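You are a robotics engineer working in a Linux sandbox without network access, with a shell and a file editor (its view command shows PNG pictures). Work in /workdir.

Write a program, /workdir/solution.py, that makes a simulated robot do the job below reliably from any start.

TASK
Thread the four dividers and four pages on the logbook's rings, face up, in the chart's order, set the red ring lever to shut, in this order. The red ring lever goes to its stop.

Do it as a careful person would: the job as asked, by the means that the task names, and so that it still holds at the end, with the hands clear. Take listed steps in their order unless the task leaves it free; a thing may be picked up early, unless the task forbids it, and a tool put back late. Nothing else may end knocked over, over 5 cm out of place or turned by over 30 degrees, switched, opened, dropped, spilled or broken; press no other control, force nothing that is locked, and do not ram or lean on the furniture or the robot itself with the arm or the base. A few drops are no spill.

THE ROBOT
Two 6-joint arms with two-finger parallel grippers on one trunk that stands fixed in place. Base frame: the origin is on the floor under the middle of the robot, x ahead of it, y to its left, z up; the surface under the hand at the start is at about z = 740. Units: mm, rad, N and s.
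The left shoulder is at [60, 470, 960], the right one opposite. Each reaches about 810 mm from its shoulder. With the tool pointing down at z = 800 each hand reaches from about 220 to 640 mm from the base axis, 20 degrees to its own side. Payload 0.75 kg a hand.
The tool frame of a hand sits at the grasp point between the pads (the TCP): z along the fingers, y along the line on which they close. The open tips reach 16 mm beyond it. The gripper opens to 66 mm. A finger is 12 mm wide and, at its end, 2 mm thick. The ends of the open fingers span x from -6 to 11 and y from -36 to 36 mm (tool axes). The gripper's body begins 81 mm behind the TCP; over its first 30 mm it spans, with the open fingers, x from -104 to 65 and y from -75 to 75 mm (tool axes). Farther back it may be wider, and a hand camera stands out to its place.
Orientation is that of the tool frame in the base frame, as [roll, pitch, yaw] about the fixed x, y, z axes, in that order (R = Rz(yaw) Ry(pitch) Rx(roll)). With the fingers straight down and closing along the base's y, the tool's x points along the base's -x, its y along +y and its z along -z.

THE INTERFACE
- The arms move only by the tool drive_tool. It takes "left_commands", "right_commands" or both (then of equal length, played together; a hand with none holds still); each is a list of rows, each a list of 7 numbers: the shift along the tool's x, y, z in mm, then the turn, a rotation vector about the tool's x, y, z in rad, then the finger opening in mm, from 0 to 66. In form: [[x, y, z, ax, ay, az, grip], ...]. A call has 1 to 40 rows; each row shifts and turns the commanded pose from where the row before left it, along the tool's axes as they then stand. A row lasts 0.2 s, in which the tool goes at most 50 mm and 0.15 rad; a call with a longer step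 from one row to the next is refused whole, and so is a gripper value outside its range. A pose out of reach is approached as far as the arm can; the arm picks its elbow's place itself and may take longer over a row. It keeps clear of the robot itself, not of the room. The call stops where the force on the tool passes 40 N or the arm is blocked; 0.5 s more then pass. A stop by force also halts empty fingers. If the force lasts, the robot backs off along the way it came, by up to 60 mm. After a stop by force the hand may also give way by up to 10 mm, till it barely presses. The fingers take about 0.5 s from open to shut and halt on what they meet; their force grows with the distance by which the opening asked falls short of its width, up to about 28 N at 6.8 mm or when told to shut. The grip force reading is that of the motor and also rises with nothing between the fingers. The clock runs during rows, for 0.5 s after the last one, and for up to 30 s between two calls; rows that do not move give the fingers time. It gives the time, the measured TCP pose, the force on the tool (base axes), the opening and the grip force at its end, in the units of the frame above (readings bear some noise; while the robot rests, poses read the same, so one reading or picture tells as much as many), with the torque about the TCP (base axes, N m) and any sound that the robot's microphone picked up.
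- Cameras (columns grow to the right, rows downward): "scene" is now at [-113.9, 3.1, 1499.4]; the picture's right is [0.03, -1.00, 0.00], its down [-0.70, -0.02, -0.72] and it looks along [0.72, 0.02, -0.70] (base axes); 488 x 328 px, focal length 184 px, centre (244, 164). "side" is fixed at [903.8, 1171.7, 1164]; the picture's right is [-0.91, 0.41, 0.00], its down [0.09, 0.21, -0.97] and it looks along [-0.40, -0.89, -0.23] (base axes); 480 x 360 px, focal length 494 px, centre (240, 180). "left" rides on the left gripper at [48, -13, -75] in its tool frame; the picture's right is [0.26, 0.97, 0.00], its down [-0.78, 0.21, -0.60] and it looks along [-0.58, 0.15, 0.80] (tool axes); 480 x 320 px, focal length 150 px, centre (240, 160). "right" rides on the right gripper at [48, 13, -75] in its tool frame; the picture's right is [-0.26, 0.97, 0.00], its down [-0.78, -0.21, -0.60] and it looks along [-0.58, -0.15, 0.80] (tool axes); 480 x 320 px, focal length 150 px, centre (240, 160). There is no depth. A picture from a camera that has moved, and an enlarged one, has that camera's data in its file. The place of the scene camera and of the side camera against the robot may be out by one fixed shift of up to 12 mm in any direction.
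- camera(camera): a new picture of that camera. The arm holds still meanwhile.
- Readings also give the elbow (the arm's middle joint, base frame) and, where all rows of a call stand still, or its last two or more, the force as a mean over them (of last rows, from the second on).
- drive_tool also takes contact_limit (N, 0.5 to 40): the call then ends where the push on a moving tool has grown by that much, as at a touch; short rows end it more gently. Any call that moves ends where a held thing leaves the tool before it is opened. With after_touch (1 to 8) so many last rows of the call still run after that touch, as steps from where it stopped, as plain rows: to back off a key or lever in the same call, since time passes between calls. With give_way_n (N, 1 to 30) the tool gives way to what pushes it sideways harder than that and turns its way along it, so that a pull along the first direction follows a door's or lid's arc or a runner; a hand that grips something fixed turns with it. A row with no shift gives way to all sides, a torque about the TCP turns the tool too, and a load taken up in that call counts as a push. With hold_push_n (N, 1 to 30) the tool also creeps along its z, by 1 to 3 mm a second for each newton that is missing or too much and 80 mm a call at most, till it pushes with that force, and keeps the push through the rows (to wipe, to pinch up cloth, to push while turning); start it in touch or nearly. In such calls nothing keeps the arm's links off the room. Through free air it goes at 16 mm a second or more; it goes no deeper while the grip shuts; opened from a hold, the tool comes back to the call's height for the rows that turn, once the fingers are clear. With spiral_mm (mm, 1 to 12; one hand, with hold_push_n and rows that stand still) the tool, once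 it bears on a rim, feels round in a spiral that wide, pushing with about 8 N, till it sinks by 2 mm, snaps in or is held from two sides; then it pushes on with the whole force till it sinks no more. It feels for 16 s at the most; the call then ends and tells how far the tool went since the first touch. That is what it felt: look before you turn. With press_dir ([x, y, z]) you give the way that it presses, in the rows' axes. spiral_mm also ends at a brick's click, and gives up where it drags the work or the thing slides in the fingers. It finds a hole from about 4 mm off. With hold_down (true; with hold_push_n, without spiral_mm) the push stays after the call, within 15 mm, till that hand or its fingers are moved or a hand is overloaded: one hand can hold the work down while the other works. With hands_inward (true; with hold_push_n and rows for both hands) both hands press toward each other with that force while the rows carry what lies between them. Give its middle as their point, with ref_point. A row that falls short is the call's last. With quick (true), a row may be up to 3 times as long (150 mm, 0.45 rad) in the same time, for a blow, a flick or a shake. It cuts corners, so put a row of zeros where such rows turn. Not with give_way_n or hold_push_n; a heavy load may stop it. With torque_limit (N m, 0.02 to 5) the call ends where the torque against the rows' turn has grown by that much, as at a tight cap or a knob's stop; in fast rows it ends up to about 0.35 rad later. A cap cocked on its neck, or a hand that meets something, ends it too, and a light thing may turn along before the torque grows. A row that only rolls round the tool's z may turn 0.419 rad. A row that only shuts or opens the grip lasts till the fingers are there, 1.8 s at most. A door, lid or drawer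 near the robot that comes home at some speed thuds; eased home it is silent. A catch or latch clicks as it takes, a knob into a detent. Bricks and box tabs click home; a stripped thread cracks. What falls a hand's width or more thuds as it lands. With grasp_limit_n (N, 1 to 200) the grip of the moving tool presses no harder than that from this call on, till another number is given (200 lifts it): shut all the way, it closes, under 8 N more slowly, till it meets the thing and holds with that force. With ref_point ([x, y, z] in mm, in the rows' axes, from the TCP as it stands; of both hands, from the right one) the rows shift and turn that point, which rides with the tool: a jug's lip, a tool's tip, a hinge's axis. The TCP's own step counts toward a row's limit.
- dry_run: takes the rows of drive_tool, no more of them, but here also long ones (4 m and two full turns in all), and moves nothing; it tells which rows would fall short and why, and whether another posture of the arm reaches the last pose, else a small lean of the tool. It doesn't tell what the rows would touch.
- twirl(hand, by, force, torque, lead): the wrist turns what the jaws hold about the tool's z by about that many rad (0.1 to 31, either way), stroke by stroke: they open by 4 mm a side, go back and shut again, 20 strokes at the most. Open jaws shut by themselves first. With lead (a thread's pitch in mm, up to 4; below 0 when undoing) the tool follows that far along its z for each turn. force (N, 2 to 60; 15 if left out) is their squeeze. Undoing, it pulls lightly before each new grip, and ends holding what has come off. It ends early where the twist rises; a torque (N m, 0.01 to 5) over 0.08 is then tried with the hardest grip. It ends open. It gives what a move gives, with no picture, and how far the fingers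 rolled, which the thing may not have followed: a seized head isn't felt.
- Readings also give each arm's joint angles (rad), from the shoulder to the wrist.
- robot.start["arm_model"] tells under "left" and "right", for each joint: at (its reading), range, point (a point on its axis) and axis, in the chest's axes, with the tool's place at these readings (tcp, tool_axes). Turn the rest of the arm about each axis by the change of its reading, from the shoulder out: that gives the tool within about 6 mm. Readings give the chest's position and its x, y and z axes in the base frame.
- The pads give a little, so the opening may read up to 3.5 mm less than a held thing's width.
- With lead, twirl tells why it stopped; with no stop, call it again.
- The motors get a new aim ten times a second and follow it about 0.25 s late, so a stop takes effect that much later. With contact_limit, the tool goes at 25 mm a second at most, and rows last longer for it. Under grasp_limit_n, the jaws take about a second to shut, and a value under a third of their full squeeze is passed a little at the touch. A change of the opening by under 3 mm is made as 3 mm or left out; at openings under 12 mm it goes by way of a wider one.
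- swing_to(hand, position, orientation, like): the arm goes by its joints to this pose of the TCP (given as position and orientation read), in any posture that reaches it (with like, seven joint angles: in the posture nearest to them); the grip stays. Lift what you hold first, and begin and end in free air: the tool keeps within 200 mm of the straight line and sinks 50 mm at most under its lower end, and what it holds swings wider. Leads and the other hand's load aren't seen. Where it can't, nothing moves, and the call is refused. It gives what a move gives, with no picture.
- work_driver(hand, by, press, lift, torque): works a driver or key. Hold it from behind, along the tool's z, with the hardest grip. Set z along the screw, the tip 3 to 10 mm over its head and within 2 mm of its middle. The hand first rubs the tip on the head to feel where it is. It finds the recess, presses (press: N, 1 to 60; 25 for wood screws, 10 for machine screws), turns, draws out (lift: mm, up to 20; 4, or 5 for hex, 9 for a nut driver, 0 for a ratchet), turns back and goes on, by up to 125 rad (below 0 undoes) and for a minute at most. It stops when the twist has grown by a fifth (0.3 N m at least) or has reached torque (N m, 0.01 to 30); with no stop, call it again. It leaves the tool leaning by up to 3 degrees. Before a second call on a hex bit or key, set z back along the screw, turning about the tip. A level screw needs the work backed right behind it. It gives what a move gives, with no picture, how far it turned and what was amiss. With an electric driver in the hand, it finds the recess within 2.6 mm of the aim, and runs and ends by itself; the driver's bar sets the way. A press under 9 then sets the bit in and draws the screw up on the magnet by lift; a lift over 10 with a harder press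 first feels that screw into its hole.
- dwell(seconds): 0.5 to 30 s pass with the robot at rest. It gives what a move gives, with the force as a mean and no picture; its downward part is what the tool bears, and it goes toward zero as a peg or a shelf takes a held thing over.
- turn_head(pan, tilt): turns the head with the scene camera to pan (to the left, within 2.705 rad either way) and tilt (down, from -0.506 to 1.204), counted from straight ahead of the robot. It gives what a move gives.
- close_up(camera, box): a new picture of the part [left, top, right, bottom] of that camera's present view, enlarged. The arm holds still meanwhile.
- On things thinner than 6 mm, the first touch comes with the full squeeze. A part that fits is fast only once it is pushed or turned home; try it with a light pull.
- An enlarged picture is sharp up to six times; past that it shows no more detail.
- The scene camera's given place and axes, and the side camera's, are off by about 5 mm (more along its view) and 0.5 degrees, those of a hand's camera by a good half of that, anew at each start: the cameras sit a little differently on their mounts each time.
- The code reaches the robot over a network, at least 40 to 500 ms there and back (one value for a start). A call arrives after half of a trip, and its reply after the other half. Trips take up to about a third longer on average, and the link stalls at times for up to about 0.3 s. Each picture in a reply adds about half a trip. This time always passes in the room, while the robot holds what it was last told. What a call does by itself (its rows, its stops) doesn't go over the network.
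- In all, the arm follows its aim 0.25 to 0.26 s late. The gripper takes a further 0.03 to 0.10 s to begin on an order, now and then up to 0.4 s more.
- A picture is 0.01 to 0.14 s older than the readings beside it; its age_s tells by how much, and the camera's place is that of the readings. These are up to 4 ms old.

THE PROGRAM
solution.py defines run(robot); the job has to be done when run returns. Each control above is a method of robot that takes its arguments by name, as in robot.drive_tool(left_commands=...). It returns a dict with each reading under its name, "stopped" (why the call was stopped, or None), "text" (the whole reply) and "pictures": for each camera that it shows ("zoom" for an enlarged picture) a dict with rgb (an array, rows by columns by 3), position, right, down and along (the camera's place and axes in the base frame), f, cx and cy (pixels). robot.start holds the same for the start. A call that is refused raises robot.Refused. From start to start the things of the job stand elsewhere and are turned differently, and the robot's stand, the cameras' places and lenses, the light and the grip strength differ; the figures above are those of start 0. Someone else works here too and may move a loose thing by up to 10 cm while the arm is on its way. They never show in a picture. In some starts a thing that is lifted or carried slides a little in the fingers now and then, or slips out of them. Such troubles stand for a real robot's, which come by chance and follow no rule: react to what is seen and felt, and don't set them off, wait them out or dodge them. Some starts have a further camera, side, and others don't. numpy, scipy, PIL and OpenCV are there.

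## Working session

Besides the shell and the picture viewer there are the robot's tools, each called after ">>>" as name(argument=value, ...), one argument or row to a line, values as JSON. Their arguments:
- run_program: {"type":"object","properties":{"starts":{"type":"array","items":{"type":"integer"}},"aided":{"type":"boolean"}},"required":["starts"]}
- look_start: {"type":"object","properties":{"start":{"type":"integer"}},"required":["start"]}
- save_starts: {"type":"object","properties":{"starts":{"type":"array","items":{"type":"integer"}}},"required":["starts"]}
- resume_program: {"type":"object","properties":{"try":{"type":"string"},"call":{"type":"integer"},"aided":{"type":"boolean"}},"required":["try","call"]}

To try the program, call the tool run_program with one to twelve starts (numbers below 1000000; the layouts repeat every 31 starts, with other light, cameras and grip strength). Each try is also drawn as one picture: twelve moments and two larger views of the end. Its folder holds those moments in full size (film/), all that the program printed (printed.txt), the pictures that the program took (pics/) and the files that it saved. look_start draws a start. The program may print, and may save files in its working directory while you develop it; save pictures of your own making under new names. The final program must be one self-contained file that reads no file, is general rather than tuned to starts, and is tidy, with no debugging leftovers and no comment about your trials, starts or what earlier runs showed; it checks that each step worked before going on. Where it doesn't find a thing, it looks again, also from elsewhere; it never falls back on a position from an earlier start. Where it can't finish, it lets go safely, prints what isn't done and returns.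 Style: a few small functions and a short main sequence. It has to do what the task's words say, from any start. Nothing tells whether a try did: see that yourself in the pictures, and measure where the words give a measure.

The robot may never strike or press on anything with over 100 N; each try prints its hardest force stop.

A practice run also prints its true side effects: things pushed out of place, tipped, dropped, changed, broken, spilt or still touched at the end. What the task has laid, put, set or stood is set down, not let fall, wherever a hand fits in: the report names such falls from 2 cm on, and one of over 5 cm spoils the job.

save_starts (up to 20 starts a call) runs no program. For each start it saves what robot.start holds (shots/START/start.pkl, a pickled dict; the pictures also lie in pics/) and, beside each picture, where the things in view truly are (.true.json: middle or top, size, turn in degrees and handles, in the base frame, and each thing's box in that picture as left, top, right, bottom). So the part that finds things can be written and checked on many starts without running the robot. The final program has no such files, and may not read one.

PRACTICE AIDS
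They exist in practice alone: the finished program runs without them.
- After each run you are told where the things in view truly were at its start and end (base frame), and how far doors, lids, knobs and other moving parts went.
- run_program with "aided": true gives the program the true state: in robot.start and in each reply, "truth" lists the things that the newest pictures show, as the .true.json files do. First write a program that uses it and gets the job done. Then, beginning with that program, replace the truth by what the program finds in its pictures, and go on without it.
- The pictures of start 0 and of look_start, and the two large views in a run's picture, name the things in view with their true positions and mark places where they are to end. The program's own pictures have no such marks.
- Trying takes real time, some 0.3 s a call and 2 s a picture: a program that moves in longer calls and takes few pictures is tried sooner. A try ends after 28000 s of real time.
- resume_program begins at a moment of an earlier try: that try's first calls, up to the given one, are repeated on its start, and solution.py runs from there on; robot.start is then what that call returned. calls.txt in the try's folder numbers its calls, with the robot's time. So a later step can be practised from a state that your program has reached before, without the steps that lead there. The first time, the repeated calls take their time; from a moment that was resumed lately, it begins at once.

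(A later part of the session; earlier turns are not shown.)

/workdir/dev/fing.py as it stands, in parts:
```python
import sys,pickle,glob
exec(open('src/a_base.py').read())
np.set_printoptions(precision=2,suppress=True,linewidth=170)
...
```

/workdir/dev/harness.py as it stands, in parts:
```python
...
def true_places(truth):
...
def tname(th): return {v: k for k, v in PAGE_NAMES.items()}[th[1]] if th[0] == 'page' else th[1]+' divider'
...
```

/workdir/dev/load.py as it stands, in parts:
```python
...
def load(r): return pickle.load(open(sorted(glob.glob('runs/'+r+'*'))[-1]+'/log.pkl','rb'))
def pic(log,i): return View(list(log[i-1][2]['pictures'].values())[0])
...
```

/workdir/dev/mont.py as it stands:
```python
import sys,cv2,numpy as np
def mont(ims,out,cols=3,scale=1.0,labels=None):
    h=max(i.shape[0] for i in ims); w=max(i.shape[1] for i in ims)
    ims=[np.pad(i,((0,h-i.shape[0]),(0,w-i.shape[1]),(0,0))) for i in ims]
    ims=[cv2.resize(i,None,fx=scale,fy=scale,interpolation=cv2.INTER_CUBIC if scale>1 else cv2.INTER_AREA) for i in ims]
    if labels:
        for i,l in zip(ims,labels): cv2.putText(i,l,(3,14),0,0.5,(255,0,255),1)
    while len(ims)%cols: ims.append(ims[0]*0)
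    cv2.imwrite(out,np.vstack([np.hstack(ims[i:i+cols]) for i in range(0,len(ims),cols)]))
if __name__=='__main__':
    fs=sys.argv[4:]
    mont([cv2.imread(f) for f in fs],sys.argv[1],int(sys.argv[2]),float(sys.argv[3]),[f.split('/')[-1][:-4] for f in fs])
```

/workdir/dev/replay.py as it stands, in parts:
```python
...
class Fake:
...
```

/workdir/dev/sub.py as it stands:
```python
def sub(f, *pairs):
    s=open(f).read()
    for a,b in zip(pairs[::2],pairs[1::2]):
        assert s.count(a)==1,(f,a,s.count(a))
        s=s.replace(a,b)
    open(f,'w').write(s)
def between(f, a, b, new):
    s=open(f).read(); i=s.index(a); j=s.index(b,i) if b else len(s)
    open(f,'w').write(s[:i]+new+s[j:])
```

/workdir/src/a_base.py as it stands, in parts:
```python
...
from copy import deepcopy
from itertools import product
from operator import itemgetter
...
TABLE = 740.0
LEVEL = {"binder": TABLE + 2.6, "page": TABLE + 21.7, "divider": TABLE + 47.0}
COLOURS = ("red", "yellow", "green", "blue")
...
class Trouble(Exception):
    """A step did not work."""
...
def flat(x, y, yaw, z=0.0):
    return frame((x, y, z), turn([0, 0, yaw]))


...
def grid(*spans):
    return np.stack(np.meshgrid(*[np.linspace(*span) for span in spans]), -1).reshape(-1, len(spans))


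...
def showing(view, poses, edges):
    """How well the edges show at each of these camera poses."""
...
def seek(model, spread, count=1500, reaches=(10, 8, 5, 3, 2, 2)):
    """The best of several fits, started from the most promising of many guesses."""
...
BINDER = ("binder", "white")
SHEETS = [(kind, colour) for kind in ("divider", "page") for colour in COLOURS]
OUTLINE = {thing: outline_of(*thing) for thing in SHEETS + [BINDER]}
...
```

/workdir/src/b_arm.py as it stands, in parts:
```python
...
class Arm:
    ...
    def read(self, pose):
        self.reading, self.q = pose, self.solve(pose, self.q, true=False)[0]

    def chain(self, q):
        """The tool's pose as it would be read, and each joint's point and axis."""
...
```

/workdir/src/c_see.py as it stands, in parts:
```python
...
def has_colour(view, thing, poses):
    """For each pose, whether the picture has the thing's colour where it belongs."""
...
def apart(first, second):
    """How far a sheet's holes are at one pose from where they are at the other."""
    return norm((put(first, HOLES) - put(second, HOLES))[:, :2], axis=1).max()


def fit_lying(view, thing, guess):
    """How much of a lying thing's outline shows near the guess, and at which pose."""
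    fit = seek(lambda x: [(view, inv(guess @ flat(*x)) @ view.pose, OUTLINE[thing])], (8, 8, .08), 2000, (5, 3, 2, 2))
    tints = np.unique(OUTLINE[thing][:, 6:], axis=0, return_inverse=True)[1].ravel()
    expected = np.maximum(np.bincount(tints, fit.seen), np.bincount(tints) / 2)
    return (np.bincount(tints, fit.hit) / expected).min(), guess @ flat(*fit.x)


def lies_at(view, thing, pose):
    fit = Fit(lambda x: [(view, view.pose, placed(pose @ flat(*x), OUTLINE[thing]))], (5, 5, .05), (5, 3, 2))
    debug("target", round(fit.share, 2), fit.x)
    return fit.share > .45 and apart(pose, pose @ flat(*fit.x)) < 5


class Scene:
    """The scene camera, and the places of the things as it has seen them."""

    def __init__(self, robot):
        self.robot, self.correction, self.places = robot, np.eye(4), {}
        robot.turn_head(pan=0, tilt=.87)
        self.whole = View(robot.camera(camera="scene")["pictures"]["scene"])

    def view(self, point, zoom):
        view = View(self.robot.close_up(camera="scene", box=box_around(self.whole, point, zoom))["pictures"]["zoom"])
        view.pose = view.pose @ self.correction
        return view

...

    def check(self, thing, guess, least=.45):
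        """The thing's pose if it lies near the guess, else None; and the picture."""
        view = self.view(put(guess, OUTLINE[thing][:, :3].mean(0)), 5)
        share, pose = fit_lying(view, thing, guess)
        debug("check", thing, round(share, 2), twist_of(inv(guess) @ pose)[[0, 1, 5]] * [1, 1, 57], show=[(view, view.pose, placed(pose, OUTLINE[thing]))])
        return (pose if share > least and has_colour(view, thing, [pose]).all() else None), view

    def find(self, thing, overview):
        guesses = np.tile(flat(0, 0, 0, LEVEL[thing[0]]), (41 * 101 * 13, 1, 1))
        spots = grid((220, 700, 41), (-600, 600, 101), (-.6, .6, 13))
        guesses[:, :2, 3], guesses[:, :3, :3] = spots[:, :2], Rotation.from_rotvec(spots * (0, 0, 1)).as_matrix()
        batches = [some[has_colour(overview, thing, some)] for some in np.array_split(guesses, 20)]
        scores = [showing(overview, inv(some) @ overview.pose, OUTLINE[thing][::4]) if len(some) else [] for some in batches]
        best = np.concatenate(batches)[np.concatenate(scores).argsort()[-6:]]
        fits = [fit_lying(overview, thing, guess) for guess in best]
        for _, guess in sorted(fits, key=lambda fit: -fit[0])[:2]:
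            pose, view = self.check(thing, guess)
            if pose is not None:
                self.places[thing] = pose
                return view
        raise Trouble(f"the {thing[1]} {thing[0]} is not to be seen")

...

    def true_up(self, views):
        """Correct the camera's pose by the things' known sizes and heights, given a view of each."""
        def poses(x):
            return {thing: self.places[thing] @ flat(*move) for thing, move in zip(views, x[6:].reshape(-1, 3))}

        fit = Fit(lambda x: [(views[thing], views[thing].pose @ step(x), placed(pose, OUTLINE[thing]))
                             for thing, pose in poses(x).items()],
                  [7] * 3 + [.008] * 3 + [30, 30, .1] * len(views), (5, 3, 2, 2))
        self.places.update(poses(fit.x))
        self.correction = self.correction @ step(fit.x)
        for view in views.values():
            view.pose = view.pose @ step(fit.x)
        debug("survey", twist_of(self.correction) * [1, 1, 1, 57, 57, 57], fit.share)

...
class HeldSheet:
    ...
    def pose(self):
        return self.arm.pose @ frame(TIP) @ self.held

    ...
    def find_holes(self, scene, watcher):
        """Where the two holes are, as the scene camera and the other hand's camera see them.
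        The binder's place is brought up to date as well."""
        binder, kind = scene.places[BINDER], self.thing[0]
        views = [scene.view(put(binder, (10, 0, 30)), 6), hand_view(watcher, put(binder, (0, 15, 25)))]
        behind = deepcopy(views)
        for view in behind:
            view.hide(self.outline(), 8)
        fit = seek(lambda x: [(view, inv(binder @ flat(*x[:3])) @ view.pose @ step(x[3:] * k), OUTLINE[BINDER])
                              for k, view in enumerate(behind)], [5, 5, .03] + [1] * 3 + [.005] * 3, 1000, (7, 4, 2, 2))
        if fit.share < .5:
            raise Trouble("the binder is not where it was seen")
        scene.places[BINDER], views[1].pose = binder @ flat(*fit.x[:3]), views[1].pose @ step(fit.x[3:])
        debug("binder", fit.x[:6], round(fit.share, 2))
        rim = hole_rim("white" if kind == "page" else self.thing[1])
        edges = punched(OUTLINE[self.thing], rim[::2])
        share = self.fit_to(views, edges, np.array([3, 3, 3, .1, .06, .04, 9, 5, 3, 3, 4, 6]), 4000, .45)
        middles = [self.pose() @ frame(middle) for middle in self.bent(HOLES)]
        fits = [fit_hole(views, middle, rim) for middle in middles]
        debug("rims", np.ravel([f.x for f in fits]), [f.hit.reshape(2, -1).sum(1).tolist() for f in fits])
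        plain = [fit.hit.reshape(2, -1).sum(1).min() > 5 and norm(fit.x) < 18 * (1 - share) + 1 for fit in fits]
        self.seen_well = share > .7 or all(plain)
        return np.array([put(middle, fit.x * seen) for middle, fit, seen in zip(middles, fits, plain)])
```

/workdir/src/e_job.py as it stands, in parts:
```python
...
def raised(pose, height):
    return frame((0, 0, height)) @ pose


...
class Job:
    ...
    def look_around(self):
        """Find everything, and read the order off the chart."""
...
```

```bash
cd /workdir && cat src/e_job.py
```

```text
# ---------------------------------------------------------------- the job

HANGING = frame((360, 24, 935), turn([0, np.pi / 2, 0]))  # hung upright, even a page stays flat
RELEASE = 30  # the opening at which a sheet is let go
# The holes' way onto the posts, as (to the left, up) from their tips. A page is hooked on
# and drawn back a little, because it would buckle if it were pushed.
STROKE = {"divider": [(0, 6), (0, -13)], "page": [(3.7, 2.6), (-3, -3.7), (-4.5, -16)]}
PIVOT = np.array([-71, 32, 3.4])  # of the lever, in the binder's frame


def raised(pose, height):
    return frame((0, 0, height)) @ pose


def backed(pose, distance):
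    return pose @ frame((0, 0, -distance))


def side_grip(arm, kind, x, depth, z=0, heading=90, pitch=0, roll=0):
    """A grip on the edge of a sheet that faces this arm, in the sheet's frame."""
    if arm.side == "left":
        return tool_at((x, LEFT_EDGE[kind] - depth, z), -heading, pitch, 180 - roll)
    return tool_at((x, depth - 98, z), heading, pitch, roll)


def park(arm):
    arm.opening = 66
    arm.swing(tool_at((330, 470 * arm.sign, 1030), 0, 90, -90))


class Job:
    def __init__(self, robot):
        self.left, self.right = Arm(robot, "left"), Arm(robot, "right")
        self.scene = Scene(robot)
        self.places, self.blocks, self.tried, self.sheet, self.pile = self.scene.places, [], [], None, 0

    def look_around(self):
        """Find everything, and read the order off the chart."""
        for arm in (self.left, self.right):
            arm.jaws(0)
            arm.empty_width = arm.width
            debug("empty", arm.width)
            park(arm)
        self.scene.survey()
        self.blocks = [box for colour in COLOURS for box in rack_boxes(self.places["page", colour])]
        return self.scene.read_chart()

    def obstacles(self, but=None):
        """What a hand has to keep clear of; the overhanging edge of a page gives a little."""
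        lying = [sheet_box(kind, raised(pose, -4 * (kind == "page")))
                 for (kind, colour), pose in self.places.items() if (kind, colour) not in (BINDER, but)]
        return FURNITURE + self.blocks + lying

    def choose_grip(self, arm, thing):
        """The pinch on the sheet's overhanging corner that leaves most room, and its opening."""
        kind, sheet = thing[0], self.places[thing]
        corner = put(sheet @ side_grip(arm, kind, -85.5, 0), TIP)
        others = [box for box in self.obstacles(thing) if gap_to([corner], [box]) < 200]
        shapes = {opening: hand_points(arm.sign, opening) for opening in (26, 34, 42)}

        def rate(angles, inset, depth, sink, opening):
            grip = sheet @ side_grip(arm, kind, inset - 85.5, depth, -sink, *angles)
            fingers, body = (put(grip, points) for points in shapes[opening])
            room = min(9, 2 * gap_to(fingers, [sheet_box(kind, sheet)]), gap_to(fingers, others),
                       gap_to(np.r_[body, body - 25 * grip[:3, 2]], others) - 7)
            bite = (put(grip, TIP) - corner) @ grip[:3, 2]
            rating = room + .3 * inset + .7 * min(bite, 15 if kind == "page" else 13) + 8 * abs(grip[2, 1])
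            return rating * (room > 2), angles, grip, opening, (inset, depth, sink, *angles, opening, room, bite)

        choices = [max((rate(angles, *rest) for rest in product((8, 12), (12, 15, 18), (1, 4), shapes)), key=itemgetter(0))
                   for angles in product(range(30, 91, 12), range(36, 61, 8), (0, 15, 30))]
        choices.sort(key=lambda choice: 3 * self.tried.count((thing, choice[1])) - choice[0])
        for rating, angles, grip, opening, info in choices:
            astray = frame((-8, 0, -15)) @ grip
            if rating and arm.reaches(raised(backed(grip, 30), 70), backed(astray, 35), astray):
                debug("grip", thing, np.array(info))
                self.tried.append((thing, angles))
                return grip, opening
        raise Trouble("there is no room to take hold of it")

    def pick(self, thing):
        """Lift the sheet by a corner."""
        place = self.scene.locate(thing)
        arm = self.left if place[1, 3] > 0 else self.right
        grip, opening = self.choose_grip(arm, thing)
        arm.swing(raised(backed(grip, 30), 70))
        fix_hand(arm, self.scene)
        arm.opening = opening
        arm.go(raised(backed(grip, 30), 8))
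        view = fix_hand(arm, self.scene)
        if not view or not lies_at(view, thing, place):
            raise Trouble("it is not where it was seen")
        for lower, back in ((5, 24), (4, 10), (0, 0)):  # the lower finger has to pass under the edge
            arm.settle(grip @ frame((0, lower * arm.sign, -back)), 1.5)
        if span(arm.pose, grip) > 5:
            raise Trouble("the fingers do not get round its corner")
        pick_snap(self, arm, thing)  # debug
        if thing[0] == "page":  # lift the corner first, so that the slanting pinch does not crease it
            arm.jaws(8)
            pick_snap(self, arm, thing)  # debug
            arm.glide(raised(grip, 7) @ frame((0, -9 * arm.sign, 0)), pace=6)
            pick_snap(self, arm, thing)  # debug
        arm.jaws(0)
        pick_snap(self, arm, thing)  # debug
        if not arm.holds:
            raise Trouble("the fingers missed it")
        self.sheet = HeldSheet(thing, arm, self.places.pop(thing))
        arm.go(raised(grip, 40), frame((40, -30 * arm.sign, 1000 - place[2, 3])) @ grip, pace=20)

    def hand_over(self):
        """Pass the sheet to the other hand. That takes it near its foot, where there is most
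        room beside the binder, but a page has to be threaded by the middle of its edge."""
        sheet, giver = self.sheet, self.sheet.arm
        taker = self.right if giver is self.left else self.left
        grip = side_grip(taker, sheet.thing[0], 0 if taker is self.right and sheet.thing[0] == "page" else -60, 20)
        taker.opening = 56
        sheet.flatten()
        giver.swing(sheet.tool_for(HANGING))
        taker.swing(backed(HANGING @ grip, 65))
        fix_hand(giver, self.scene, sheet)
        fix_hand(taker, self.scene, sheet)
        sheet.locate(self.scene)
        if span(sheet.pose(), HANGING) > 30 and giver.reaches(sheet.tool_for(HANGING)):
            giver.go(sheet.tool_for(HANGING), pace=12)
            sheet.locate(self.scene)
        place = sheet.pose()
        taker.go(backed(place @ grip, 35), place @ grip, pace=15)
        taker.settle(place @ grip, 2, 2)
        taker.jaws(0)
        debug("width", giver.width, taker.width)
        if not taker.holds:
            raise Trouble("the other hand missed it")
        self.sheet = HeldSheet(sheet.thing, taker, place)
        giver.jaws(50)
        giver.go(backed(giver.pose, 60))

    def first_clear(self, ways):
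        """The first of these lists of poses that the open right hand reaches with room to spare."""
        points, boxes = np.concatenate(hand_points(self.right.sign, RELEASE)), self.obstacles()
        for poses in ways:
            if all(gap_to(put(pose, points), boxes) > 10 and self.right.posture(pose) is not None for pose in poses):
                debug("pitch", round(-np.degrees(np.arcsin(poses[0][2, 2]))))
                return poses
        raise Trouble("there is no room for the hand beside the binder")

    def watch_posts(self):
        """Put the left hand's camera where it sees the posts from the side, past its own fingers."""
        binder = self.places[BINDER]
        for distance, slope, heading in ((190, 45, 0), (200, 38, 15), (230, 33, 20), (270, 30, 25), (330, 28, 25)):
            eye = POSTS.mean(0) + distance * np.array([0, np.cos(np.radians(slope)), np.sin(np.radians(slope))])
            pose = binder @ tool_at(eye, heading - 90, slope + 10, -90) @ frame(TIP - self.left.mount[:3, 3])
            if self.left.reaches(pose):
                debug("watch", distance)
                self.left.opening = 66
                return self.left.swing(pose)
        raise Trouble("the left hand cannot get a view of the posts")

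    def bring_to_posts(self):
        arm, sheet, binder = self.right, self.sheet, self.places[BINDER]
        above = binder @ tool_at((0, -5, 72), 90, 28, 0) @ frame(-sheet.drooping()[:3, 3])
        arm.swing(raised(backed(above, 60), 40))
        self.watch_posts()
        if apart(binder, self.scene.locate(BINDER)) > 8:
            raise Trouble("the binder has been moved")
        fix_hand(self.left, self.scene, sheet)
        arm.go(above)
        sheet.held = sheet.drooping()
        fix_hand(arm, self.scene, sheet)

    def holes(self):
        """Where the sheet's holes are from the posts' tips, in the binder's axes."""
        holes = self.sheet.find_holes(self.scene, self.left)
        debug("holes", (put(inv(self.places[BINDER]), holes) - POSTS).ravel())
        return put(inv(self.places[BINDER]), holes) - POSTS

    def aligned(self, holes, spot, tilt=0):
        """The right hand's pose that brings these holes to a spot of the stroke."""
        binder, holes = self.places[BINDER], POSTS + holes
        turning = turn([-tilt, 0, 0]) @ swivel(holes[1] - holes[0], (1, 0, 0))
        move = frame(POSTS.mean(0) + (0, *spot), turning) @ frame(-holes.mean(0))
        return binder @ move @ inv(binder) @ self.right.pose

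    def stroke(self, first, *rest):
        """Line the holes up and put them over the posts. Tells whether both are on."""
        holes = self.holes()
        for _ in range(5):
            self.right.settle(self.aligned(holes, first), .8)
            holes = self.holes()
            if (abs(holes - (0, *first)) < (1.2, 1.3, 2)).all():
                break
        self.right.glide(*[self.aligned(holes, spot) for spot in rest])
        for _ in range(4):
            holes = self.holes()
            debug("HOLES", self.sheet.thing, _, holes.ravel())
            if holes[:, 2].max() < -5 and abs(holes[:, :2]).max() < 3.8:
                return self.sheet.seen_well
            if holes[:, 1].min() < -3.8 or self.sheet.thing[0] == "divider":
                break
            self.right.glide(self.aligned(holes * (1, 1, 0), (-1, -2)))  # it rests on the tips
        return False

    def thread(self):
        """Hold the sheet as flat as the room allows, and try the stroke from above."""
        sheet, spots, holes = self.sheet, STROKE[self.sheet.thing[0]], self.holes()
        low, = self.first_clear([self.aligned(holes, spots[-1], tilt)] for tilt in np.arange(-.25, .3, .025))
        above = frame(self.places[BINDER][:3, 1:3] @ np.subtract(spots[0], spots[-1])) @ raised(low, 12)
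        self.right.go(raised(above, 20), pace=10)
        hanging_free = sheet.held, sheet.bend
        for _ in range(4):
            self.right.glide(above, pace=5)
            sheet.held, sheet.bend = hanging_free
            if self.stroke(*spots):
                return
        raise Trouble("its holes do not go onto the posts")

    def lay_down(self):
        """Let the threaded sheet's free edge down on the lower finger, and draw that out."""
        edge = -108 if self.sheet.thing == TAB_AT_FOOT else -98
        start, ends = (0, (0, -30, -60)) if self.sheet.thing[0] == "page" else (-60, (-60,))
        poses = self.first_clear(
            [raised(self.places[BINDER], self.pile) @ tool_at(tip, heading, pitch, 0) @ frame((0, RELEASE / 2, 0))
             for tip in (((start + x) / 2, edge + 13, z / 2 + 22), (x, edge + 5, z), (x, edge - 9, z))]
            for z, x, heading, pitch in product(range(13, 55, 5), ends, (90, 70, 50), range(30, 61, 3)))
        debug("lay", put(inv(self.places[BINDER]) @ poses[1], TIP - (0, RELEASE / 2, 0)) - (0, 0, self.pile))
        self.right.jaws(RELEASE)
        self.sheet = None
        self.right.glide(*poses, pace=7)
        self.right.go(raised(poses[-1], 50), raised(backed(poses[-1], 30), 110))

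    def file(self, thing):
        if not self.sheet:
            self.pick(thing)
        self.hand_over()
        if self.sheet.arm is self.left:
            self.hand_over()
        self.bring_to_posts()
        self.thread()
        self.lay_down()
        park(self.left)
        park(self.right)

    def is_filed(self, thing):
        binder = self.scene.locate(BINDER)
        pose = self.scene.check(thing, raised(binder, self.pile + 1), .25)[0]
        return not self.sheet and pose is not None and apart(pose, binder) < 7

    def shut_rings(self):
        """Take the lever by its sides and turn it up about its pivot."""
        arm, binder = self.right, self.scene.locate(BINDER)
        for pitch in (60, 54, 48, 44, 40):
            grip = tool_at((-91, 32, 5), 0, pitch, -90)
            arc = [binder @ frame(PIVOT, turn([0, angle, 0])) @ frame(-PIVOT) @ grip for angle in np.radians([0, 11, 22, 33, 44])]
            if arm.reaches(raised(arc[0], 70), arc[0], raised(arc[-1], -10)):
                break
        debug("lever pitch", pitch)
        arm.opening = 36
        arm.swing(raised(arc[0], 70))
        fix_hand(arm, self.scene)
        arm.go(backed(raised(arc[0], 8), 22))
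        view = fix_hand(arm, self.scene)
        if not view or not lies_at(view, BINDER, binder):
            raise Trouble("the binder is not where it was seen")
        arm.settle(arc[0], 1.2)
        arm.jaws(0)
        if arm.width < 10:
            raise Trouble("the fingers missed the lever")
        lever_snap(self, None)
        for pose in arc[1:]:
            arm.settle(pose, 1.5, 2)
            lever_snap(self, pose)
        arm.jaws(36)
        arm.go(backed(arm.pose, 30))
        arm.swing(raised(arc[0], 90))
        park(arm)

    def rings_are_shut(self):
        """The shut lever stands up, so there is no red where the open one's end lies."""
        end = put(self.scene.locate(BINDER), grid((-98, -93, 3), (29, 35, 3), (11, 11, 1)))
        view = self.scene.view(end[0], 6)
        debug("red", sample(coloured(view, "red"), view.pixel(end)[None]).mean())
        return sample(coloured(view, "red"), view.pixel(end)[None]).mean() < .2

    def draw_back(self):
        """Get the hands clear after a step has failed; a sheet that is still held stays so."""
        if self.sheet and not self.sheet.arm.holds:
            self.sheet = None
        holder = self.sheet and self.sheet.arm
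        for arm in sorted((self.left, self.right), key=lambda arm: arm is holder):
            arm.doubt += np.diag(arm.SPREAD / 8) ** 2
            with suppress(Trouble):
                if arm is not holder and arm.opening == 0:
                    arm.jaws(RELEASE)
                clear = raised(arm.pose, 40) if arm is holder else backed(arm.pose, 40)
                arm.go(clear, raised(clear, max(0, 950 - clear[2, 3])), pace=15)
            with suppress(Trouble, arm.robot.Refused):
                if arm is holder:
                    arm.swing(self.sheet.tool_for(HANGING))
                else:
                    park(arm)
                arm.anchor()

    def put_aside(self):
        """Lay a sheet that cannot be filed on the table in front of the robot."""
        arm, self.sheet = self.sheet.arm, None
        spot = flat(300, 44, 0, TABLE + 20) @ side_grip(arm, "page", 0, 20, pitch=45)
        with suppress(Trouble):
            arm.swing(raised(spot, 160))
            arm.go(spot, pace=10)
        self.draw_back()

    def achieve(self, action, done, tries=5):
        for _ in range(tries):
            try:
                action()
            except (Trouble, self.left.robot.Refused) as trouble:
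                print("trying again, because", trouble, len(LOG))
                self.draw_back()
            if done():
                return
        raise Trouble("no try worked")


def run(robot):
    job, order = Job(robot), []
    try:
        job.achieve(lambda: order.extend(job.look_around()), lambda: order)
        while order:
            job.achieve(lambda: job.file(order[0]), lambda: job.is_filed(order[0]))
            order.pop(0)
            job.pile += 1.25
        job.achieve(job.shut_rings, job.rings_are_shut)
        print("All eight sheets are on the rings, and the rings are shut.")
    except Trouble as trouble:
        if job.sheet:
            job.put_aside()
        print(f"Stopped, because {trouble}. Not done:", *[f"the {colour} {kind}," for kind, colour in order], "the ring lever.")
```

```bash
cd /workdir && cat dev/mk.sh dev/e12.py dev/sub.py; ls dev; ls; ls runs 2>/dev/null | tail -5; cat dev/harness.py 2>/dev/null
```

```text
#!/bin/sh
# mk.sh experiment.py [extra line]
cd /workdir; cat src/[a-y]*.py dev/harness.py $1 > solution.py; echo "$2" >> solution.py; python3 -m py_compile solution.py
SNAP = False
def lever_snap(job, goal):
    r = job.left.robot; B = job.places[BINDER]
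    r.camera(camera='right')
    if r.truth: debug('lever', put(inv(B) @ job.right.pose, TIP), job.right.force, r.truth['red ring lever'].get('now'), r.truth['logbook binder']['centre'], r.truth['logbook binder']['yaw'])
exp = main_run
def sub(f, *pairs):
    s=open(f).read()
    for a,b in zip(pairs[::2],pairs[1::2]):
        assert s.count(a)==1,(f,a,s.count(a))
        s=s.replace(a,b)
    open(f,'w').write(s)
def between(f, a, b, new):
    s=open(f).read(); i=s.index(a); j=s.index(b,i) if b else len(s)
    open(f,'w').write(s[:i]+new+s[j:])
aims.py
dims.py
e1.py
e10.py
e11.py
e12.py
e13.py
e2.py
e3.py
e4.py
e5.py
e6.py
e7.py
e8.py
e9.py
fing.py
fixes.py
gaps.py
geo.py
grasp.py
handfit.py
harness.py
layp.py
lib0.py
lib1.py
load.py
mk.sh
mont.py
moved.py
ov.py
p_grip.py
p_grip2.py
p_grip3.py
p_lay.py
p_lay2.py
p_lever.py
plan.py
plot.py
replay.py
shapes.py
sub.py
t_cases.py
t_first.py
t_loc.py
t_loc2.py
t_shape.py
tl.sh
top.py
tr.py
ts.sh
v.py
vis0.py
widths.py
__pycache__
cases
dev
old
pics
runs
shots
solution.py
src
start0
031_start20
031_start22
031_start27
031_start37
031_start43

# ---- dev harness
import pickle, time, os, traceback
np.set_printoptions(precision=1, suppress=True, linewidth=200)
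LOG = []
PAGE_NAMES = {'shut down page': 'blue', 'cameras page': 'green', 'batteries page': 'yellow', 'start up page': 'red'}
def draw_fit(v, T, E, k=2, gam=.7):
    im = cv2.resize((255*(v.rgb[..., ::-1]/255.)**gam).astype(np.uint8), None, fx=k, fy=k, interpolation=cv2.INTER_CUBIC)
    im[cv2.resize(v.free, im.shape[1::-1]) < .5, 0] = 120
    g, U, n, seen = match_edges(v, T, E, 2)
    for u, a, w in zip(v.pixel(E[:, :3], T), g, U):
        if abs(u).max() < 2000: cv2.circle(im, tuple(int(t) for t in np.round(u*k*16-8)), 18, (0, 255, 0) if a and np.linalg.norm(u-w) < 1.2 else (255, 0, 255), -1, cv2.LINE_AA, 4)
    return im
QUIET = set()
DBG = []
def debug(*a, show=None):
    if a[0] in QUIET: return
    DBG.append(' '.join(map(str, (len(LOG),) + a)))
    for i, part in enumerate(show or []):
        cv2.imwrite(f'fit{len(LOG):03d}_{a[0]}_{i}.jpg', draw_fit(*part))
class Spy:
    def __init__(s, robot):
        s._r = robot; s.start = robot.start; s.Refused = robot.Refused; s.truth = {t['name']: t for t in robot.start.get('truth', [])}
    def __getattr__(s, name):
        def f(**k):
            r = getattr(s._r, name)(**k); LOG.append((name, k, r))
            s.truth.update({t['name']: t for t in r.get('truth', [])})
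            if r['stopped']: print(len(LOG), 'STOPPED', r['stopped'])
            for line in r['text'].split('\n'):
                if 'sound' in line or 'heard' in line: print(len(LOG), line)
            return r
        return f
def true_places(truth):
    P = {}
    for n, t in truth.items():
        if n in PAGE_NAMES:
            c = np.array(t['own_corners']); d = c[3]+c[2]-c[0]-c[1]; a = np.arctan2(d[1], d[0])
            P['page', PAGE_NAMES[n]] = flat(*c.mean(0)[:2], a, LEVEL['page']) @ frame((0, 44, 0))
        elif 'divider' in n:
            P['divider', n.split()[0]] = flat(*t['centre'][:2], np.radians(t['yaw']+90), LEVEL['divider']) @ frame((0, 44, 0))
        elif 'binder' in n:
            P[BINDER] = flat(*t['centre'][:2], np.radians(t['yaw']+90), LEVEL['binder']) @ frame((0, 32, 0))
    return P
def dzoom(robot, cam, p, k):
    v = View(robot.camera(camera=cam)['pictures'][cam]) if cam != 'side' or 'side' not in robot.start['pictures'] else View(robot.start['pictures']['side'])
    h = v.size/k/2; u = np.clip(v.pixel(p), h, v.size-h)
    return View(robot.close_up(camera=cam, box=[*map(float, u-h), *map(float, u+h)])['pictures']['zoom'])
main_run = run
def run(robot):
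    robot = Spy(robot)
    try: exp(robot)
    except Trouble as t: print(len(LOG), 'TROUBLE', t, traceback.extract_tb(t.__traceback__)[2].name)
    except Exception: traceback.print_exc(-2, file=__import__('sys').stdout)
    finally: open('dbg.txt', 'w').write('\n'.join(DBG)+'\n'); pickle.dump(TRACK, open('track.pkl', 'wb')); pickle.dump((robot.start, LOG), open('log.pkl', 'wb'))
def tname(th): return {v: k for k, v in PAGE_NAMES.items()}[th[1]] if th[0] == 'page' else th[1]+' divider'
SNAP = True
def snap(job, th, S=None):
    if not SNAP: return
    r = job.robot; t = r.truth[tname(th)]; p = np.array(t['centre'])
    v = job.scene.view(p, 4.5)
    if 'side' in r.start['pictures']: dzoom(r, 'side', p, 3.5)
    t = r.truth[tname(th)]
    debug('snap', th, np.array(t.get('own_corners', t['centre'])).astype(int).tolist(), t.get('yaw'), t.get('tilt'), 'w', job.left.width, job.right.width, show=None if S is None else [(v, v.pose, placed(S, OUTLINE[th]))])

def lever_snap(job, goal):
    r = job.robot; B = job.places[BINDER]; p = put(B, (-80, 32, 20))
    job.scene.view(p, 6)
    if 'side' in r.start['pictures']: dzoom(r, 'side', p, 6)
    r.camera(camera='right')
    debug('lever', put(inv(B) @ job.right.pose, TIP - (0, 33, 0)), job.right.force, r.truth['red ring lever'].get('now'), r.truth['logbook binder']['centre'], r.truth['logbook binder']['yaw'])
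TRACK = []; JOB = []
_play = Arm.play
def play(self, postures, **k):
    try: _play(self, postures, **k)
    finally: TRACK.append((len(LOG), self.side, self.pose, self.opening, self.errors.copy(), dict(JOB[0].places) if JOB and hasattr(JOB[0], 'places') else {}))
Arm.play = play
_init = Job.__init__
def init(self, robot): _init(self, robot); JOB.append(self)
Job.__init__ = init
def pick_snap(job, arm, th): pass
```

```bash
cd /workdir && cp -r src old/src_ctx5 && cat dev/replay.py dev/load.py dev/moved.py dev/v.py dev/tr.py; ls runs/031_start20 | head -8; grep check runs/031_start20/dbg.txt | head -60 | cut -c1-110
```

```text
# replay.py RUN : rerun the current src on a logged run, and save the state before each find_holes / locate
exec(open('/workdir/dev/load.py').read())
import copy
class Fake:
    Refused=KeyError
    def __init__(s,start,log): s.start,s.log,s.i,s.truth=start,log,0,{}
    def __getattr__(s,name):
        if name.startswith('__'): raise AttributeError
        def f(**k):
            if s.i>=len(s.log): raise EOFError
            n,kk,r=s.log[s.i]; s.i+=1
            if n!=name: print('diverged',s.i,n,name); raise EOFError
            return r
        return f
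    def __deepcopy__(s,memo): return None
if __name__=='__main__' and sys.argv[0].endswith('replay.py'):
    def debug(*a,**k): pass
    def lever_snap(job,g): job.left.robot.camera(camera='right')
    S=[]
    def wrap(name):
        old=getattr(HeldSheet,name)
        def f(self,*a):
            c=copy.deepcopy((self,)+a)
            for o in (c[0].arm,)+c[1:]: o.whole.rgb=o.whole.free=None
            S.append((name,R.i,c)); return old(self,*a)
        setattr(HeldSheet,name,f)
    wrap('find_holes'); wrap('locate')
    R=Fake(*load(sys.argv[1]))
    try: main_run(R)
    except EOFError: pass
    os.makedirs('cases',exist_ok=True)
    pickle.dump([(n,i,c,R.log[i:i+2]) for n,i,c in S],open(f'cases/{sys.argv[1]}.pkl','wb')); print(sys.argv[1],len(S),R.i,len(R.log))
import sys,pickle,glob; sys.path.insert(0,'dev')
for f in sorted(glob.glob('src/[a-y]*.py')): exec(compile(open(f).read(),f,'exec'))
exec(open('dev/harness.py').read())
from mont import mont
def load(r): return pickle.load(open(sorted(glob.glob('runs/'+r+'*'))[-1]+'/log.pkl','rb'))
def pic(log,i): return View(list(log[i-1][2]['pictures'].values())[0])
def unpack(t):
    v=View.__new__(View); v.rgb,v.pose,v.f,v.centre=t; v.size=np.array(v.rgb.shape[1::-1]); v.free=np.ones(v.rgb.shape[:2],np.float32); return v
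def debug(*a,show=None): print(*a)
import sys,pickle,glob,numpy as np
run=sorted(glob.glob('runs/'+sys.argv[1]+'*'))[-1]
start,log=pickle.load(open(run+'/log.pkl','rb'))
last={}
for i,(n,k,r) in enumerate(log):
    for t in r.get('truth',[]):
        if len(sys.argv)>2 and not any(a in t['name'] for a in sys.argv[2:]): continue
        c=np.r_[t['centre'],t.get('yaw',0)]
        if t['name'] in last and abs(c-last[t['name']]).max()>1.5: print(i+1,n,t['name'],c); last[t['name']]=c
        last.setdefault(t['name'],c)
# v.py RUN cols scale call numbers...  (log numbering)
import sys,pickle,glob; sys.path.insert(0,'dev')
from mont import mont
import numpy as np
run=sorted(glob.glob('runs/'+sys.argv[1]+'*'))[-1]
start,log=pickle.load(open(run+'/log.pkl','rb'))
ims=[];lab=[]
for a in sys.argv[4:]:
    r=[int(x) for x in a.split('-')]
    for i in range(r[0],r[-1]+1):
        for c in log[i-1][2]['pictures'].values():
            ims.append((255*(c['rgb'][...,::-1]/255.)**.7).astype(np.uint8)); lab.append(f"{i} {log[i-1][1].get('camera')}")
mont(ims,'/tmp/a.png',int(sys.argv[2]),float(sys.argv[3]),lab)
# tr.py RUN a b name : tool tips and the sheet's truth per drive call
exec(open('/workdir/dev/load.py').read())
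run=sorted(glob.glob('runs/'+sys.argv[1]+'*'))[-1]; s,log=load(sys.argv[1]); tr=pickle.load(open(run+'/track.pkl','rb'))
for i,side,pose,op,*_ in tr:
    if int(sys.argv[2])<=i<=int(sys.argv[3]):
        r=log[i-1][2]; T=[t for t in r.get('truth',[]) if sys.argv[4] in t['name']]
        print(i,side[0],put(pose,TIP),int(op),r[side+'_width'],r[side+'_gripper_force'],np.round(r[side+'_force']).astype(int),*[str(np.array(t['own_corners']).astype(int).tolist()).replace(' ','') if 'own_corners' in t else (t['centre'],t.get('yaw'),t.get('tilt')) for t in T])
calls.txt
dbg.txt
film
film.png
fit008_check_0.jpg
fit009_check_0.jpg
fit010_check_0.jpg
fit011_check_0.jpg
8 check ('divider', 'red') 0.7 [ 1.3 -0.5 -0.1]
9 check ('divider', 'yellow') 0.67 [0.8 0.1 0.2]
10 check ('divider', 'green') 0.57 [ 1.3 -0.2  0.2]
11 check ('divider', 'blue') 0.66 [ 1.  -0.3  0.6]
12 check ('page', 'red') 0.98 [-0.7 -0.1  0.1]
13 check ('page', 'yellow') 0.76 [-1.  -0.3  0.2]
14 check ('page', 'green') 0.89 [-1.4  0.1  0.3]
15 check ('page', 'blue') 0.89 [-1.3  0.  -0.1]
16 check ('binder', 'white') 0.99 [ 3.8 -1.3 -0. ]
18 check ('divider', 'blue') 0.93 [-0.  0. -0.]
44 check ('binder', 'white') 0.92 [0. 0. 0.]
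67 check ('binder', 'white') 0.99 [-9.3 -4.4 -2.5]
68 check ('divider', 'blue') 0.93 [-1.7 -0.2 -2.4]
69 check ('page', 'blue') 1.0 [ 0.1  0.  -0. ]
111 check ('binder', 'white') 0.93 [-0. -0. -0.]
140 check ('binder', 'white') 1.0 [-0. -0.  0.]
141 check ('page', 'blue') 0.99 [-1.2  0.2 -2.4]
142 check ('divider', 'green') 0.93 [ 0.1  0.1 -0. ]
180 check ('binder', 'white') 0.92 [-0. -0. -0.]
212 check ('binder', 'white') 0.55 [ -9.3  -9.4 -10.9]
213 check ('divider', 'green') 0.91 [-28.3   0.2  -2.2]
215 check ('divider', 'green') 0.47 [-1.6  0.7  0.4]
227 check ('binder', 'white') 0.98 [-26.  -0.   0.]
228 check ('divider', 'green') 0.9 [-2.3  0.2 -2.2]
229 check ('page', 'green') 0.98 [ 0.2  0.  -0. ]
259 check ('binder', 'white') 0.88 [-0.  0. -0.]
283 check ('binder', 'white') 0.69 [-0.2 -0.  -0. ]
284 check ('page', 'green') 0.0 [-9.3 -8.6 -0. ]
310 check ('binder', 'white') 0.89 [ 0. -0. -0.]
339 check ('binder', 'white') 0.66 [-0.2 -0.  -0. ]
340 check ('page', 'green') 0.0 [-9.2 -8.6 -0. ]
366 check ('binder', 'white') 0.89 [ 0. -0. -0.]
392 check ('binder', 'white') 0.66 [-0.2 -0.  -0. ]
393 check ('page', 'green') 0.0 [-9.2 -8.6 -0. ]
418 check ('binder', 'white') 0.89 [ 0. -0.  0.]
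440 check ('binder', 'white') 0.66 [-0.2 -0.  -0. ]
441 check ('page', 'green') 0.0 [-9.2 -8.6 -0. ]
465 check ('binder', 'white') 0.88 [0. 0. 0.]
489 check ('binder', 'white') 0.66 [-0.2 -0.  -0. ]
490 check ('page', 'green') 0.0 [-9.3 -8.6 -0. ]
```

```bash
cd /workdir && cat > dev/t_check.py <<'E'
# t_check.py RUN : shares of right and wrong fits of lying things
sys_argv0=__import__('sys').argv[0]; __import__('sys').argv[0]='x'
exec(open('/workdir/dev/replay.py').read())
def debug(*a,**k): pass
def metrics(view, thing, guess):
    fit = seek(lambda x: [(view, inv(guess @ flat(*x)) @ view.pose, OUTLINE[thing])], (8, 8, .08), 2000, (5, 3, 2, 2))
    out=[]
    for key in (OUTLINE[thing][:, 6:], abs(OUTLINE[thing][:, 3:])):
        g = np.unique(key, axis=0, return_inverse=True)[1].ravel()
        out.append((np.bincount(g, fit.hit)/np.maximum(np.bincount(g, fit.seen), np.bincount(g) / 2)).min())
    return np.array(out), guess @ flat(*fit.x)
rng=np.random.default_rng(1); RES=[]
for name in sys.argv[1:]:
    start,log=load(name); R=Fake(start,log); job=Job(R); print(name,job.look_around()==[(k,c) for c in COLOURS[::-1] for k in ('divider','page')], R.i)
    run=sorted(glob.glob('runs/'+name+'*'))[-1]
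    for line in open(run+'/dbg.txt'):
        w=line.split()
        if w[1]!='check': continue
        i=int(w[0]); thing=eval(w[2]+w[3]); v=pic(log,i)
        if i>17: v.pose=v.pose@job.scene.correction
        T={}
        for n,k,r in log[:i]: T.update({t['name']:t for t in r.get('truth',[])})
        P=true_places(T)[thing]
        if thing!=BINDER and abs(T[tname(thing)]['centre'][2]-LEVEL[thing[0]])>8:
            continue
        s,p=metrics(v,thing,P); RES.append((name,i,thing[0],'pos' if i>17 else 'survey',*s))
        for _ in range(2):
            a=rng.choice([0,1.57,3.14,4.71,rng.uniform(0,7)]); d=rng.uniform(25,70)
            s,q=metrics(v,thing,p@flat(d*np.cos(a),d*np.sin(a),rng.normal()*.05))
            if apart(p,q)>4 and has_colour(v,thing,[q]).all(): RES.append((name,i,thing[0],'neg',*s))
np.set_printoptions(precision=2)
for kind in ('binder','divider','page'):
    for c in ('survey','pos','neg'):
        A=np.array([r[4:] for r in RES if r[2]==kind and r[3]==c])
        if len(A): print(kind,c,len(A),*[np.percentile(a,[0,5,25,50,75,95,100]) for a in A.T])
print([(r[0],r[1],r[2],round(r[5],2)) for r in RES if r[3]=='pos' and r[5]<.6])
E
time python3 dev/t_check.py 031_start20 031_start13 031_start17 031_start27 031_start43 031_start22 | cut -c1-1500
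```

```text
031_start20 True 17
031_start13 True 17
031_start17 True 17
031_start27 True 17
031_start43 True 17
031_start22 True 17
binder survey 6 [0.59 0.59 0.61 0.71 0.86 0.96 0.98] [0.48 0.49 0.52 0.61 0.78 0.94 0.98]
binder pos 123 [0.55 0.62 0.87 0.92 0.97 0.99 1.  ] [0.49 0.52 0.83 0.9  0.95 0.99 1.  ]
binder neg 245 [0.1  0.28 0.42 0.52 0.57 0.62 0.64] [0.01 0.03 0.07 0.22 0.38 0.44 0.47]
divider survey 24 [0.49 0.5  0.55 0.71 0.93 0.93 0.94] [0.48 0.48 0.5  0.67 0.88 0.88 0.89]
divider pos 19 [0.93 0.93 0.93 0.93 0.93 0.94 0.94] [0.88 0.88 0.88 0.88 0.88 0.89 0.89]
divider neg 44 [0.03 0.12 0.28 0.36 0.41 0.58 0.61] [0.02 0.02 0.03 0.05 0.13 0.39 0.42]
page survey 24 [0.5  0.53 0.8  0.9  0.98 1.   1.  ] [0.4  0.48 0.5  0.82 0.96 1.   1.  ]
page pos 19 [0.95 0.96 0.98 1.   1.   1.   1.  ] [0.86 0.89 0.96 1.   1.   1.   1.  ]
page neg 19 [0.17 0.19 0.29 0.36 0.38 0.61 0.63] [0.   0.   0.02 0.09 0.12 0.24 0.36]
[('031_start20', 283, 'binder', np.float64(0.57)), ('031_start20', 339, 'binder', np.float64(0.51)), ('031_start20', 392, 'binder', np.float64(0.53)), ('031_start20', 440, 'binder', np.float64(0.52)), ('031_start20', 489, 'binder', np.float64(0.52)), ('031_start17', 367, 'binder', np.float64(0.59)), ('031_start17', 443, 'binder', np.float64(0.59)), ('031_start17', 481, 'binder', np.float64(0.59)), ('031_start17', 519, 'binder', np.float64(0.59)), ('031_start27', 385, 'binder', np.float64(0.57)), ('031_start27', 424, 'binder', np.float64(0.49)), ('031_start27', 463, 'binder', np.float64(0.51)), ('031_start27', 501, 'binder', np.float64(0.51)), ('031_start27', 540, 'binder', np.float64(0.52)), ('031_start43', 795, 'binder', np.float64(0.58))]
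real	2m31.556s
user	2m25.457s
sys	0m12.404s
```

```bash
cd /workdir && python3 - <<'E'
exec(open('dev/sub.py').read())
sub('src/c_see.py',
'''    """How much of a lying thing's outline shows near the guess, and at which pose."""''',
'''    """How much shows of a lying thing's least visible kind of edge near the guess, and at which pose."""''',
'''    tints = np.unique(OUTLINE[thing][:, 6:], axis=0, return_inverse=True)[1].ravel()
    expected = np.maximum(np.bincount(tints, fit.seen), np.bincount(tints) / 2)
    return (np.bincount(tints, fit.hit) / expected).min(), guess @ flat(*fit.x)''',
'''    kinds = np.unique(abs(OUTLINE[thing][:, 3:]), axis=0, return_inverse=True)[1].ravel()
    expected = np.maximum(np.bincount(kinds, fit.seen), np.bincount(kinds) / 2)
    return (np.bincount(kinds, fit.hit) / expected).min(), guess @ flat(*fit.x)


def likely_places(view, thing):
    """The two best poses for the thing in a picture of the whole table."""
    spots = grid((220, 700, 41), (-600, 600, 101), (-.6, .6, 13))
    guesses = np.tile(flat(0, 0, 0, LEVEL[thing[0]]), (len(spots), 1, 1))
    guesses[:, :2, 3], guesses[:, :3, :3] = spots[:, :2], Rotation.from_rotvec(spots * (0, 0, 1)).as_matrix()
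    batches = [some[has_colour(view, thing, some)] for some in np.array_split(guesses, 20)]
    scores = [showing(view, inv(some) @ view.pose, OUTLINE[thing][::4]) if len(some) else [] for some in batches]
    fits = [fit_lying(view, thing, guess) for guess in np.concatenate(batches)[np.concatenate(scores).argsort()[-6:]]]
    return [pose for _, pose in sorted(fits, key=itemgetter(0), reverse=True)[:2]]''',
'fit.share > .45 and apart','fit.share > .65 and apart',
'''        self.robot, self.correction, self.places = robot, np.eye(4), {}
        robot.turn_head(pan=0, tilt=.87)''',
'''        self.robot, self.correction, self.places = robot, np.eye(4), {}
        robot.turn_head(pan=0, tilt=self.TILT)''',
'''    """The scene camera, and the places of the things as it has seen them."""
''','''    """The scene camera, and the places of the things as it has seen them."""

    TILT = .87
''',
'least=.45):','least=.6):',
'if fit.share < .5:\n            raise Trouble("the binder','if fit.share < .7:\n            raise Trouble("the binder')
between('src/c_see.py','    def find(self, thing, overview):','    def true_up(','''    def overview(self, pan):
        self.robot.turn_head(pan=pan, tilt=self.TILT)
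        view = self.view((430, 0, TABLE), 1.5)
        self.robot.turn_head(pan=0, tilt=self.TILT)
        return view

    def find(self, thing, overviews=(), least=.6):
        """Seek the thing in these pictures, then in new ones with the head turned this way and that."""
        for overview in chain(overviews, map(self.overview, (0, .4, -.4))):
            for guess in likely_places(overview, thing):
                pose, view = self.check(thing, guess, least)
                if pose is not None:
                    self.places[thing] = pose
                    return view
        raise Trouble(f"the {thing[1]} {thing[0]} is not to be seen")

    def locate(self, thing):
        """Look where the thing is now: where it was, or else anywhere."""
        pose = self.check(thing, self.places[thing])[0] if thing in self.places else None
        if pose is None:
            self.find(thing)
        else:
            self.places[thing] = pose
        return self.places[thing]

    def survey(self):
        """Find everything. Outlines fit only loosely till the camera's pose is corrected."""
        overview, views = self.overview(0), {}
        for things in (SHEETS, [BINDER]):
            views.update({thing: self.find(thing, [overview], .3) for thing in things})
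            self.true_up(views)

''')
sub('src/a_base.py','from itertools import product','from itertools import chain, product')
sub('src/e_job.py',
'''        binder = self.scene.locate(BINDER)
        pose = self.scene.check(thing, raised(binder, self.pile + 1), .25)[0]
        return not self.sheet and pose is not None and apart(pose, binder) < 7''',
'''        if self.sheet:
            return False
        binder = self.scene.locate(BINDER)
        pose = self.scene.check(thing, raised(binder, self.pile + 1), .25)[0]
        return pose is not None and apart(pose, binder) < 7''',
'''                break
        debug("lever pitch", pitch)''','''                break
        else:
            raise Trouble("the lever is out of reach")
        debug("lever pitch", pitch)''',
'(x, edge - 9, z)','(x, edge - 14, z)')
E
grep -n "def chain\|chain(" src/*.py | head -20; grep -h "^[0-9]* target" runs/031*/dbg.txt | awk '{print $3}' | sort -n | head -8 | tr '\n' ' '; cat dev/p_lay2.py
```

```text
src/b_arm.py:53:    def chain(self, q):
src/b_arm.py:65:        pose, points, axes = self.chain(q)
src/b_arm.py:76:        return step(errors[12:18]) @ self.chain(q + errors[:6] + errors[6:12] * loads)[0] @ step(errors[18:])
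src/b_arm.py:85:            pose, points, axes = self.chain(q)
src/b_arm.py:104:        aims = [self.aim] + [self.chain(q)[0] for q in postures]
src/b_arm.py:113:            self.aim = self.chain(some[-1])[0]
src/b_arm.py:146:        way = [self.chain(q)[0] for q in np.linspace(first, last, 9)]
src/c_see.py:102:        for overview in chain(overviews, map(self.overview, (0, .4, -.4))):
0.05 0.8 0.87 0.87 0.88 0.88 0.9 0.9 exec(open('dev/plan.py').read())
def debug(*a,**k): pass
pts=np.concatenate(hand_points(-1,RELEASE))
for n in range(31):
    j,T=job_for(n); B=j.places[BINDER]; boxes=[b for b in j.obstacles() if gap_to([put(B,(0,-150,0))],[b])<250]; out=[]
    for x,top in ((0,58),(0,70),(-22,64),(-62,64)):
        for z,h,p in product(range(13,60,5),(90,70,50),range(30,top+1,4)):
            poses=[B@tool_at(t,h,p,0)@frame((0,15,s)) for t,s in (((x,-98,z+4),6),((x,-112,z),0))]
            if all(gap_to(put(P,pts),boxes)>8 and j.right.posture(P) is not None for P in poses[::-1]): break
        out.append(f'{z}/{h}/{p}')
    print(n,B[:2,3].round(),round(np.degrees(yaw_of(B))),*out)
```

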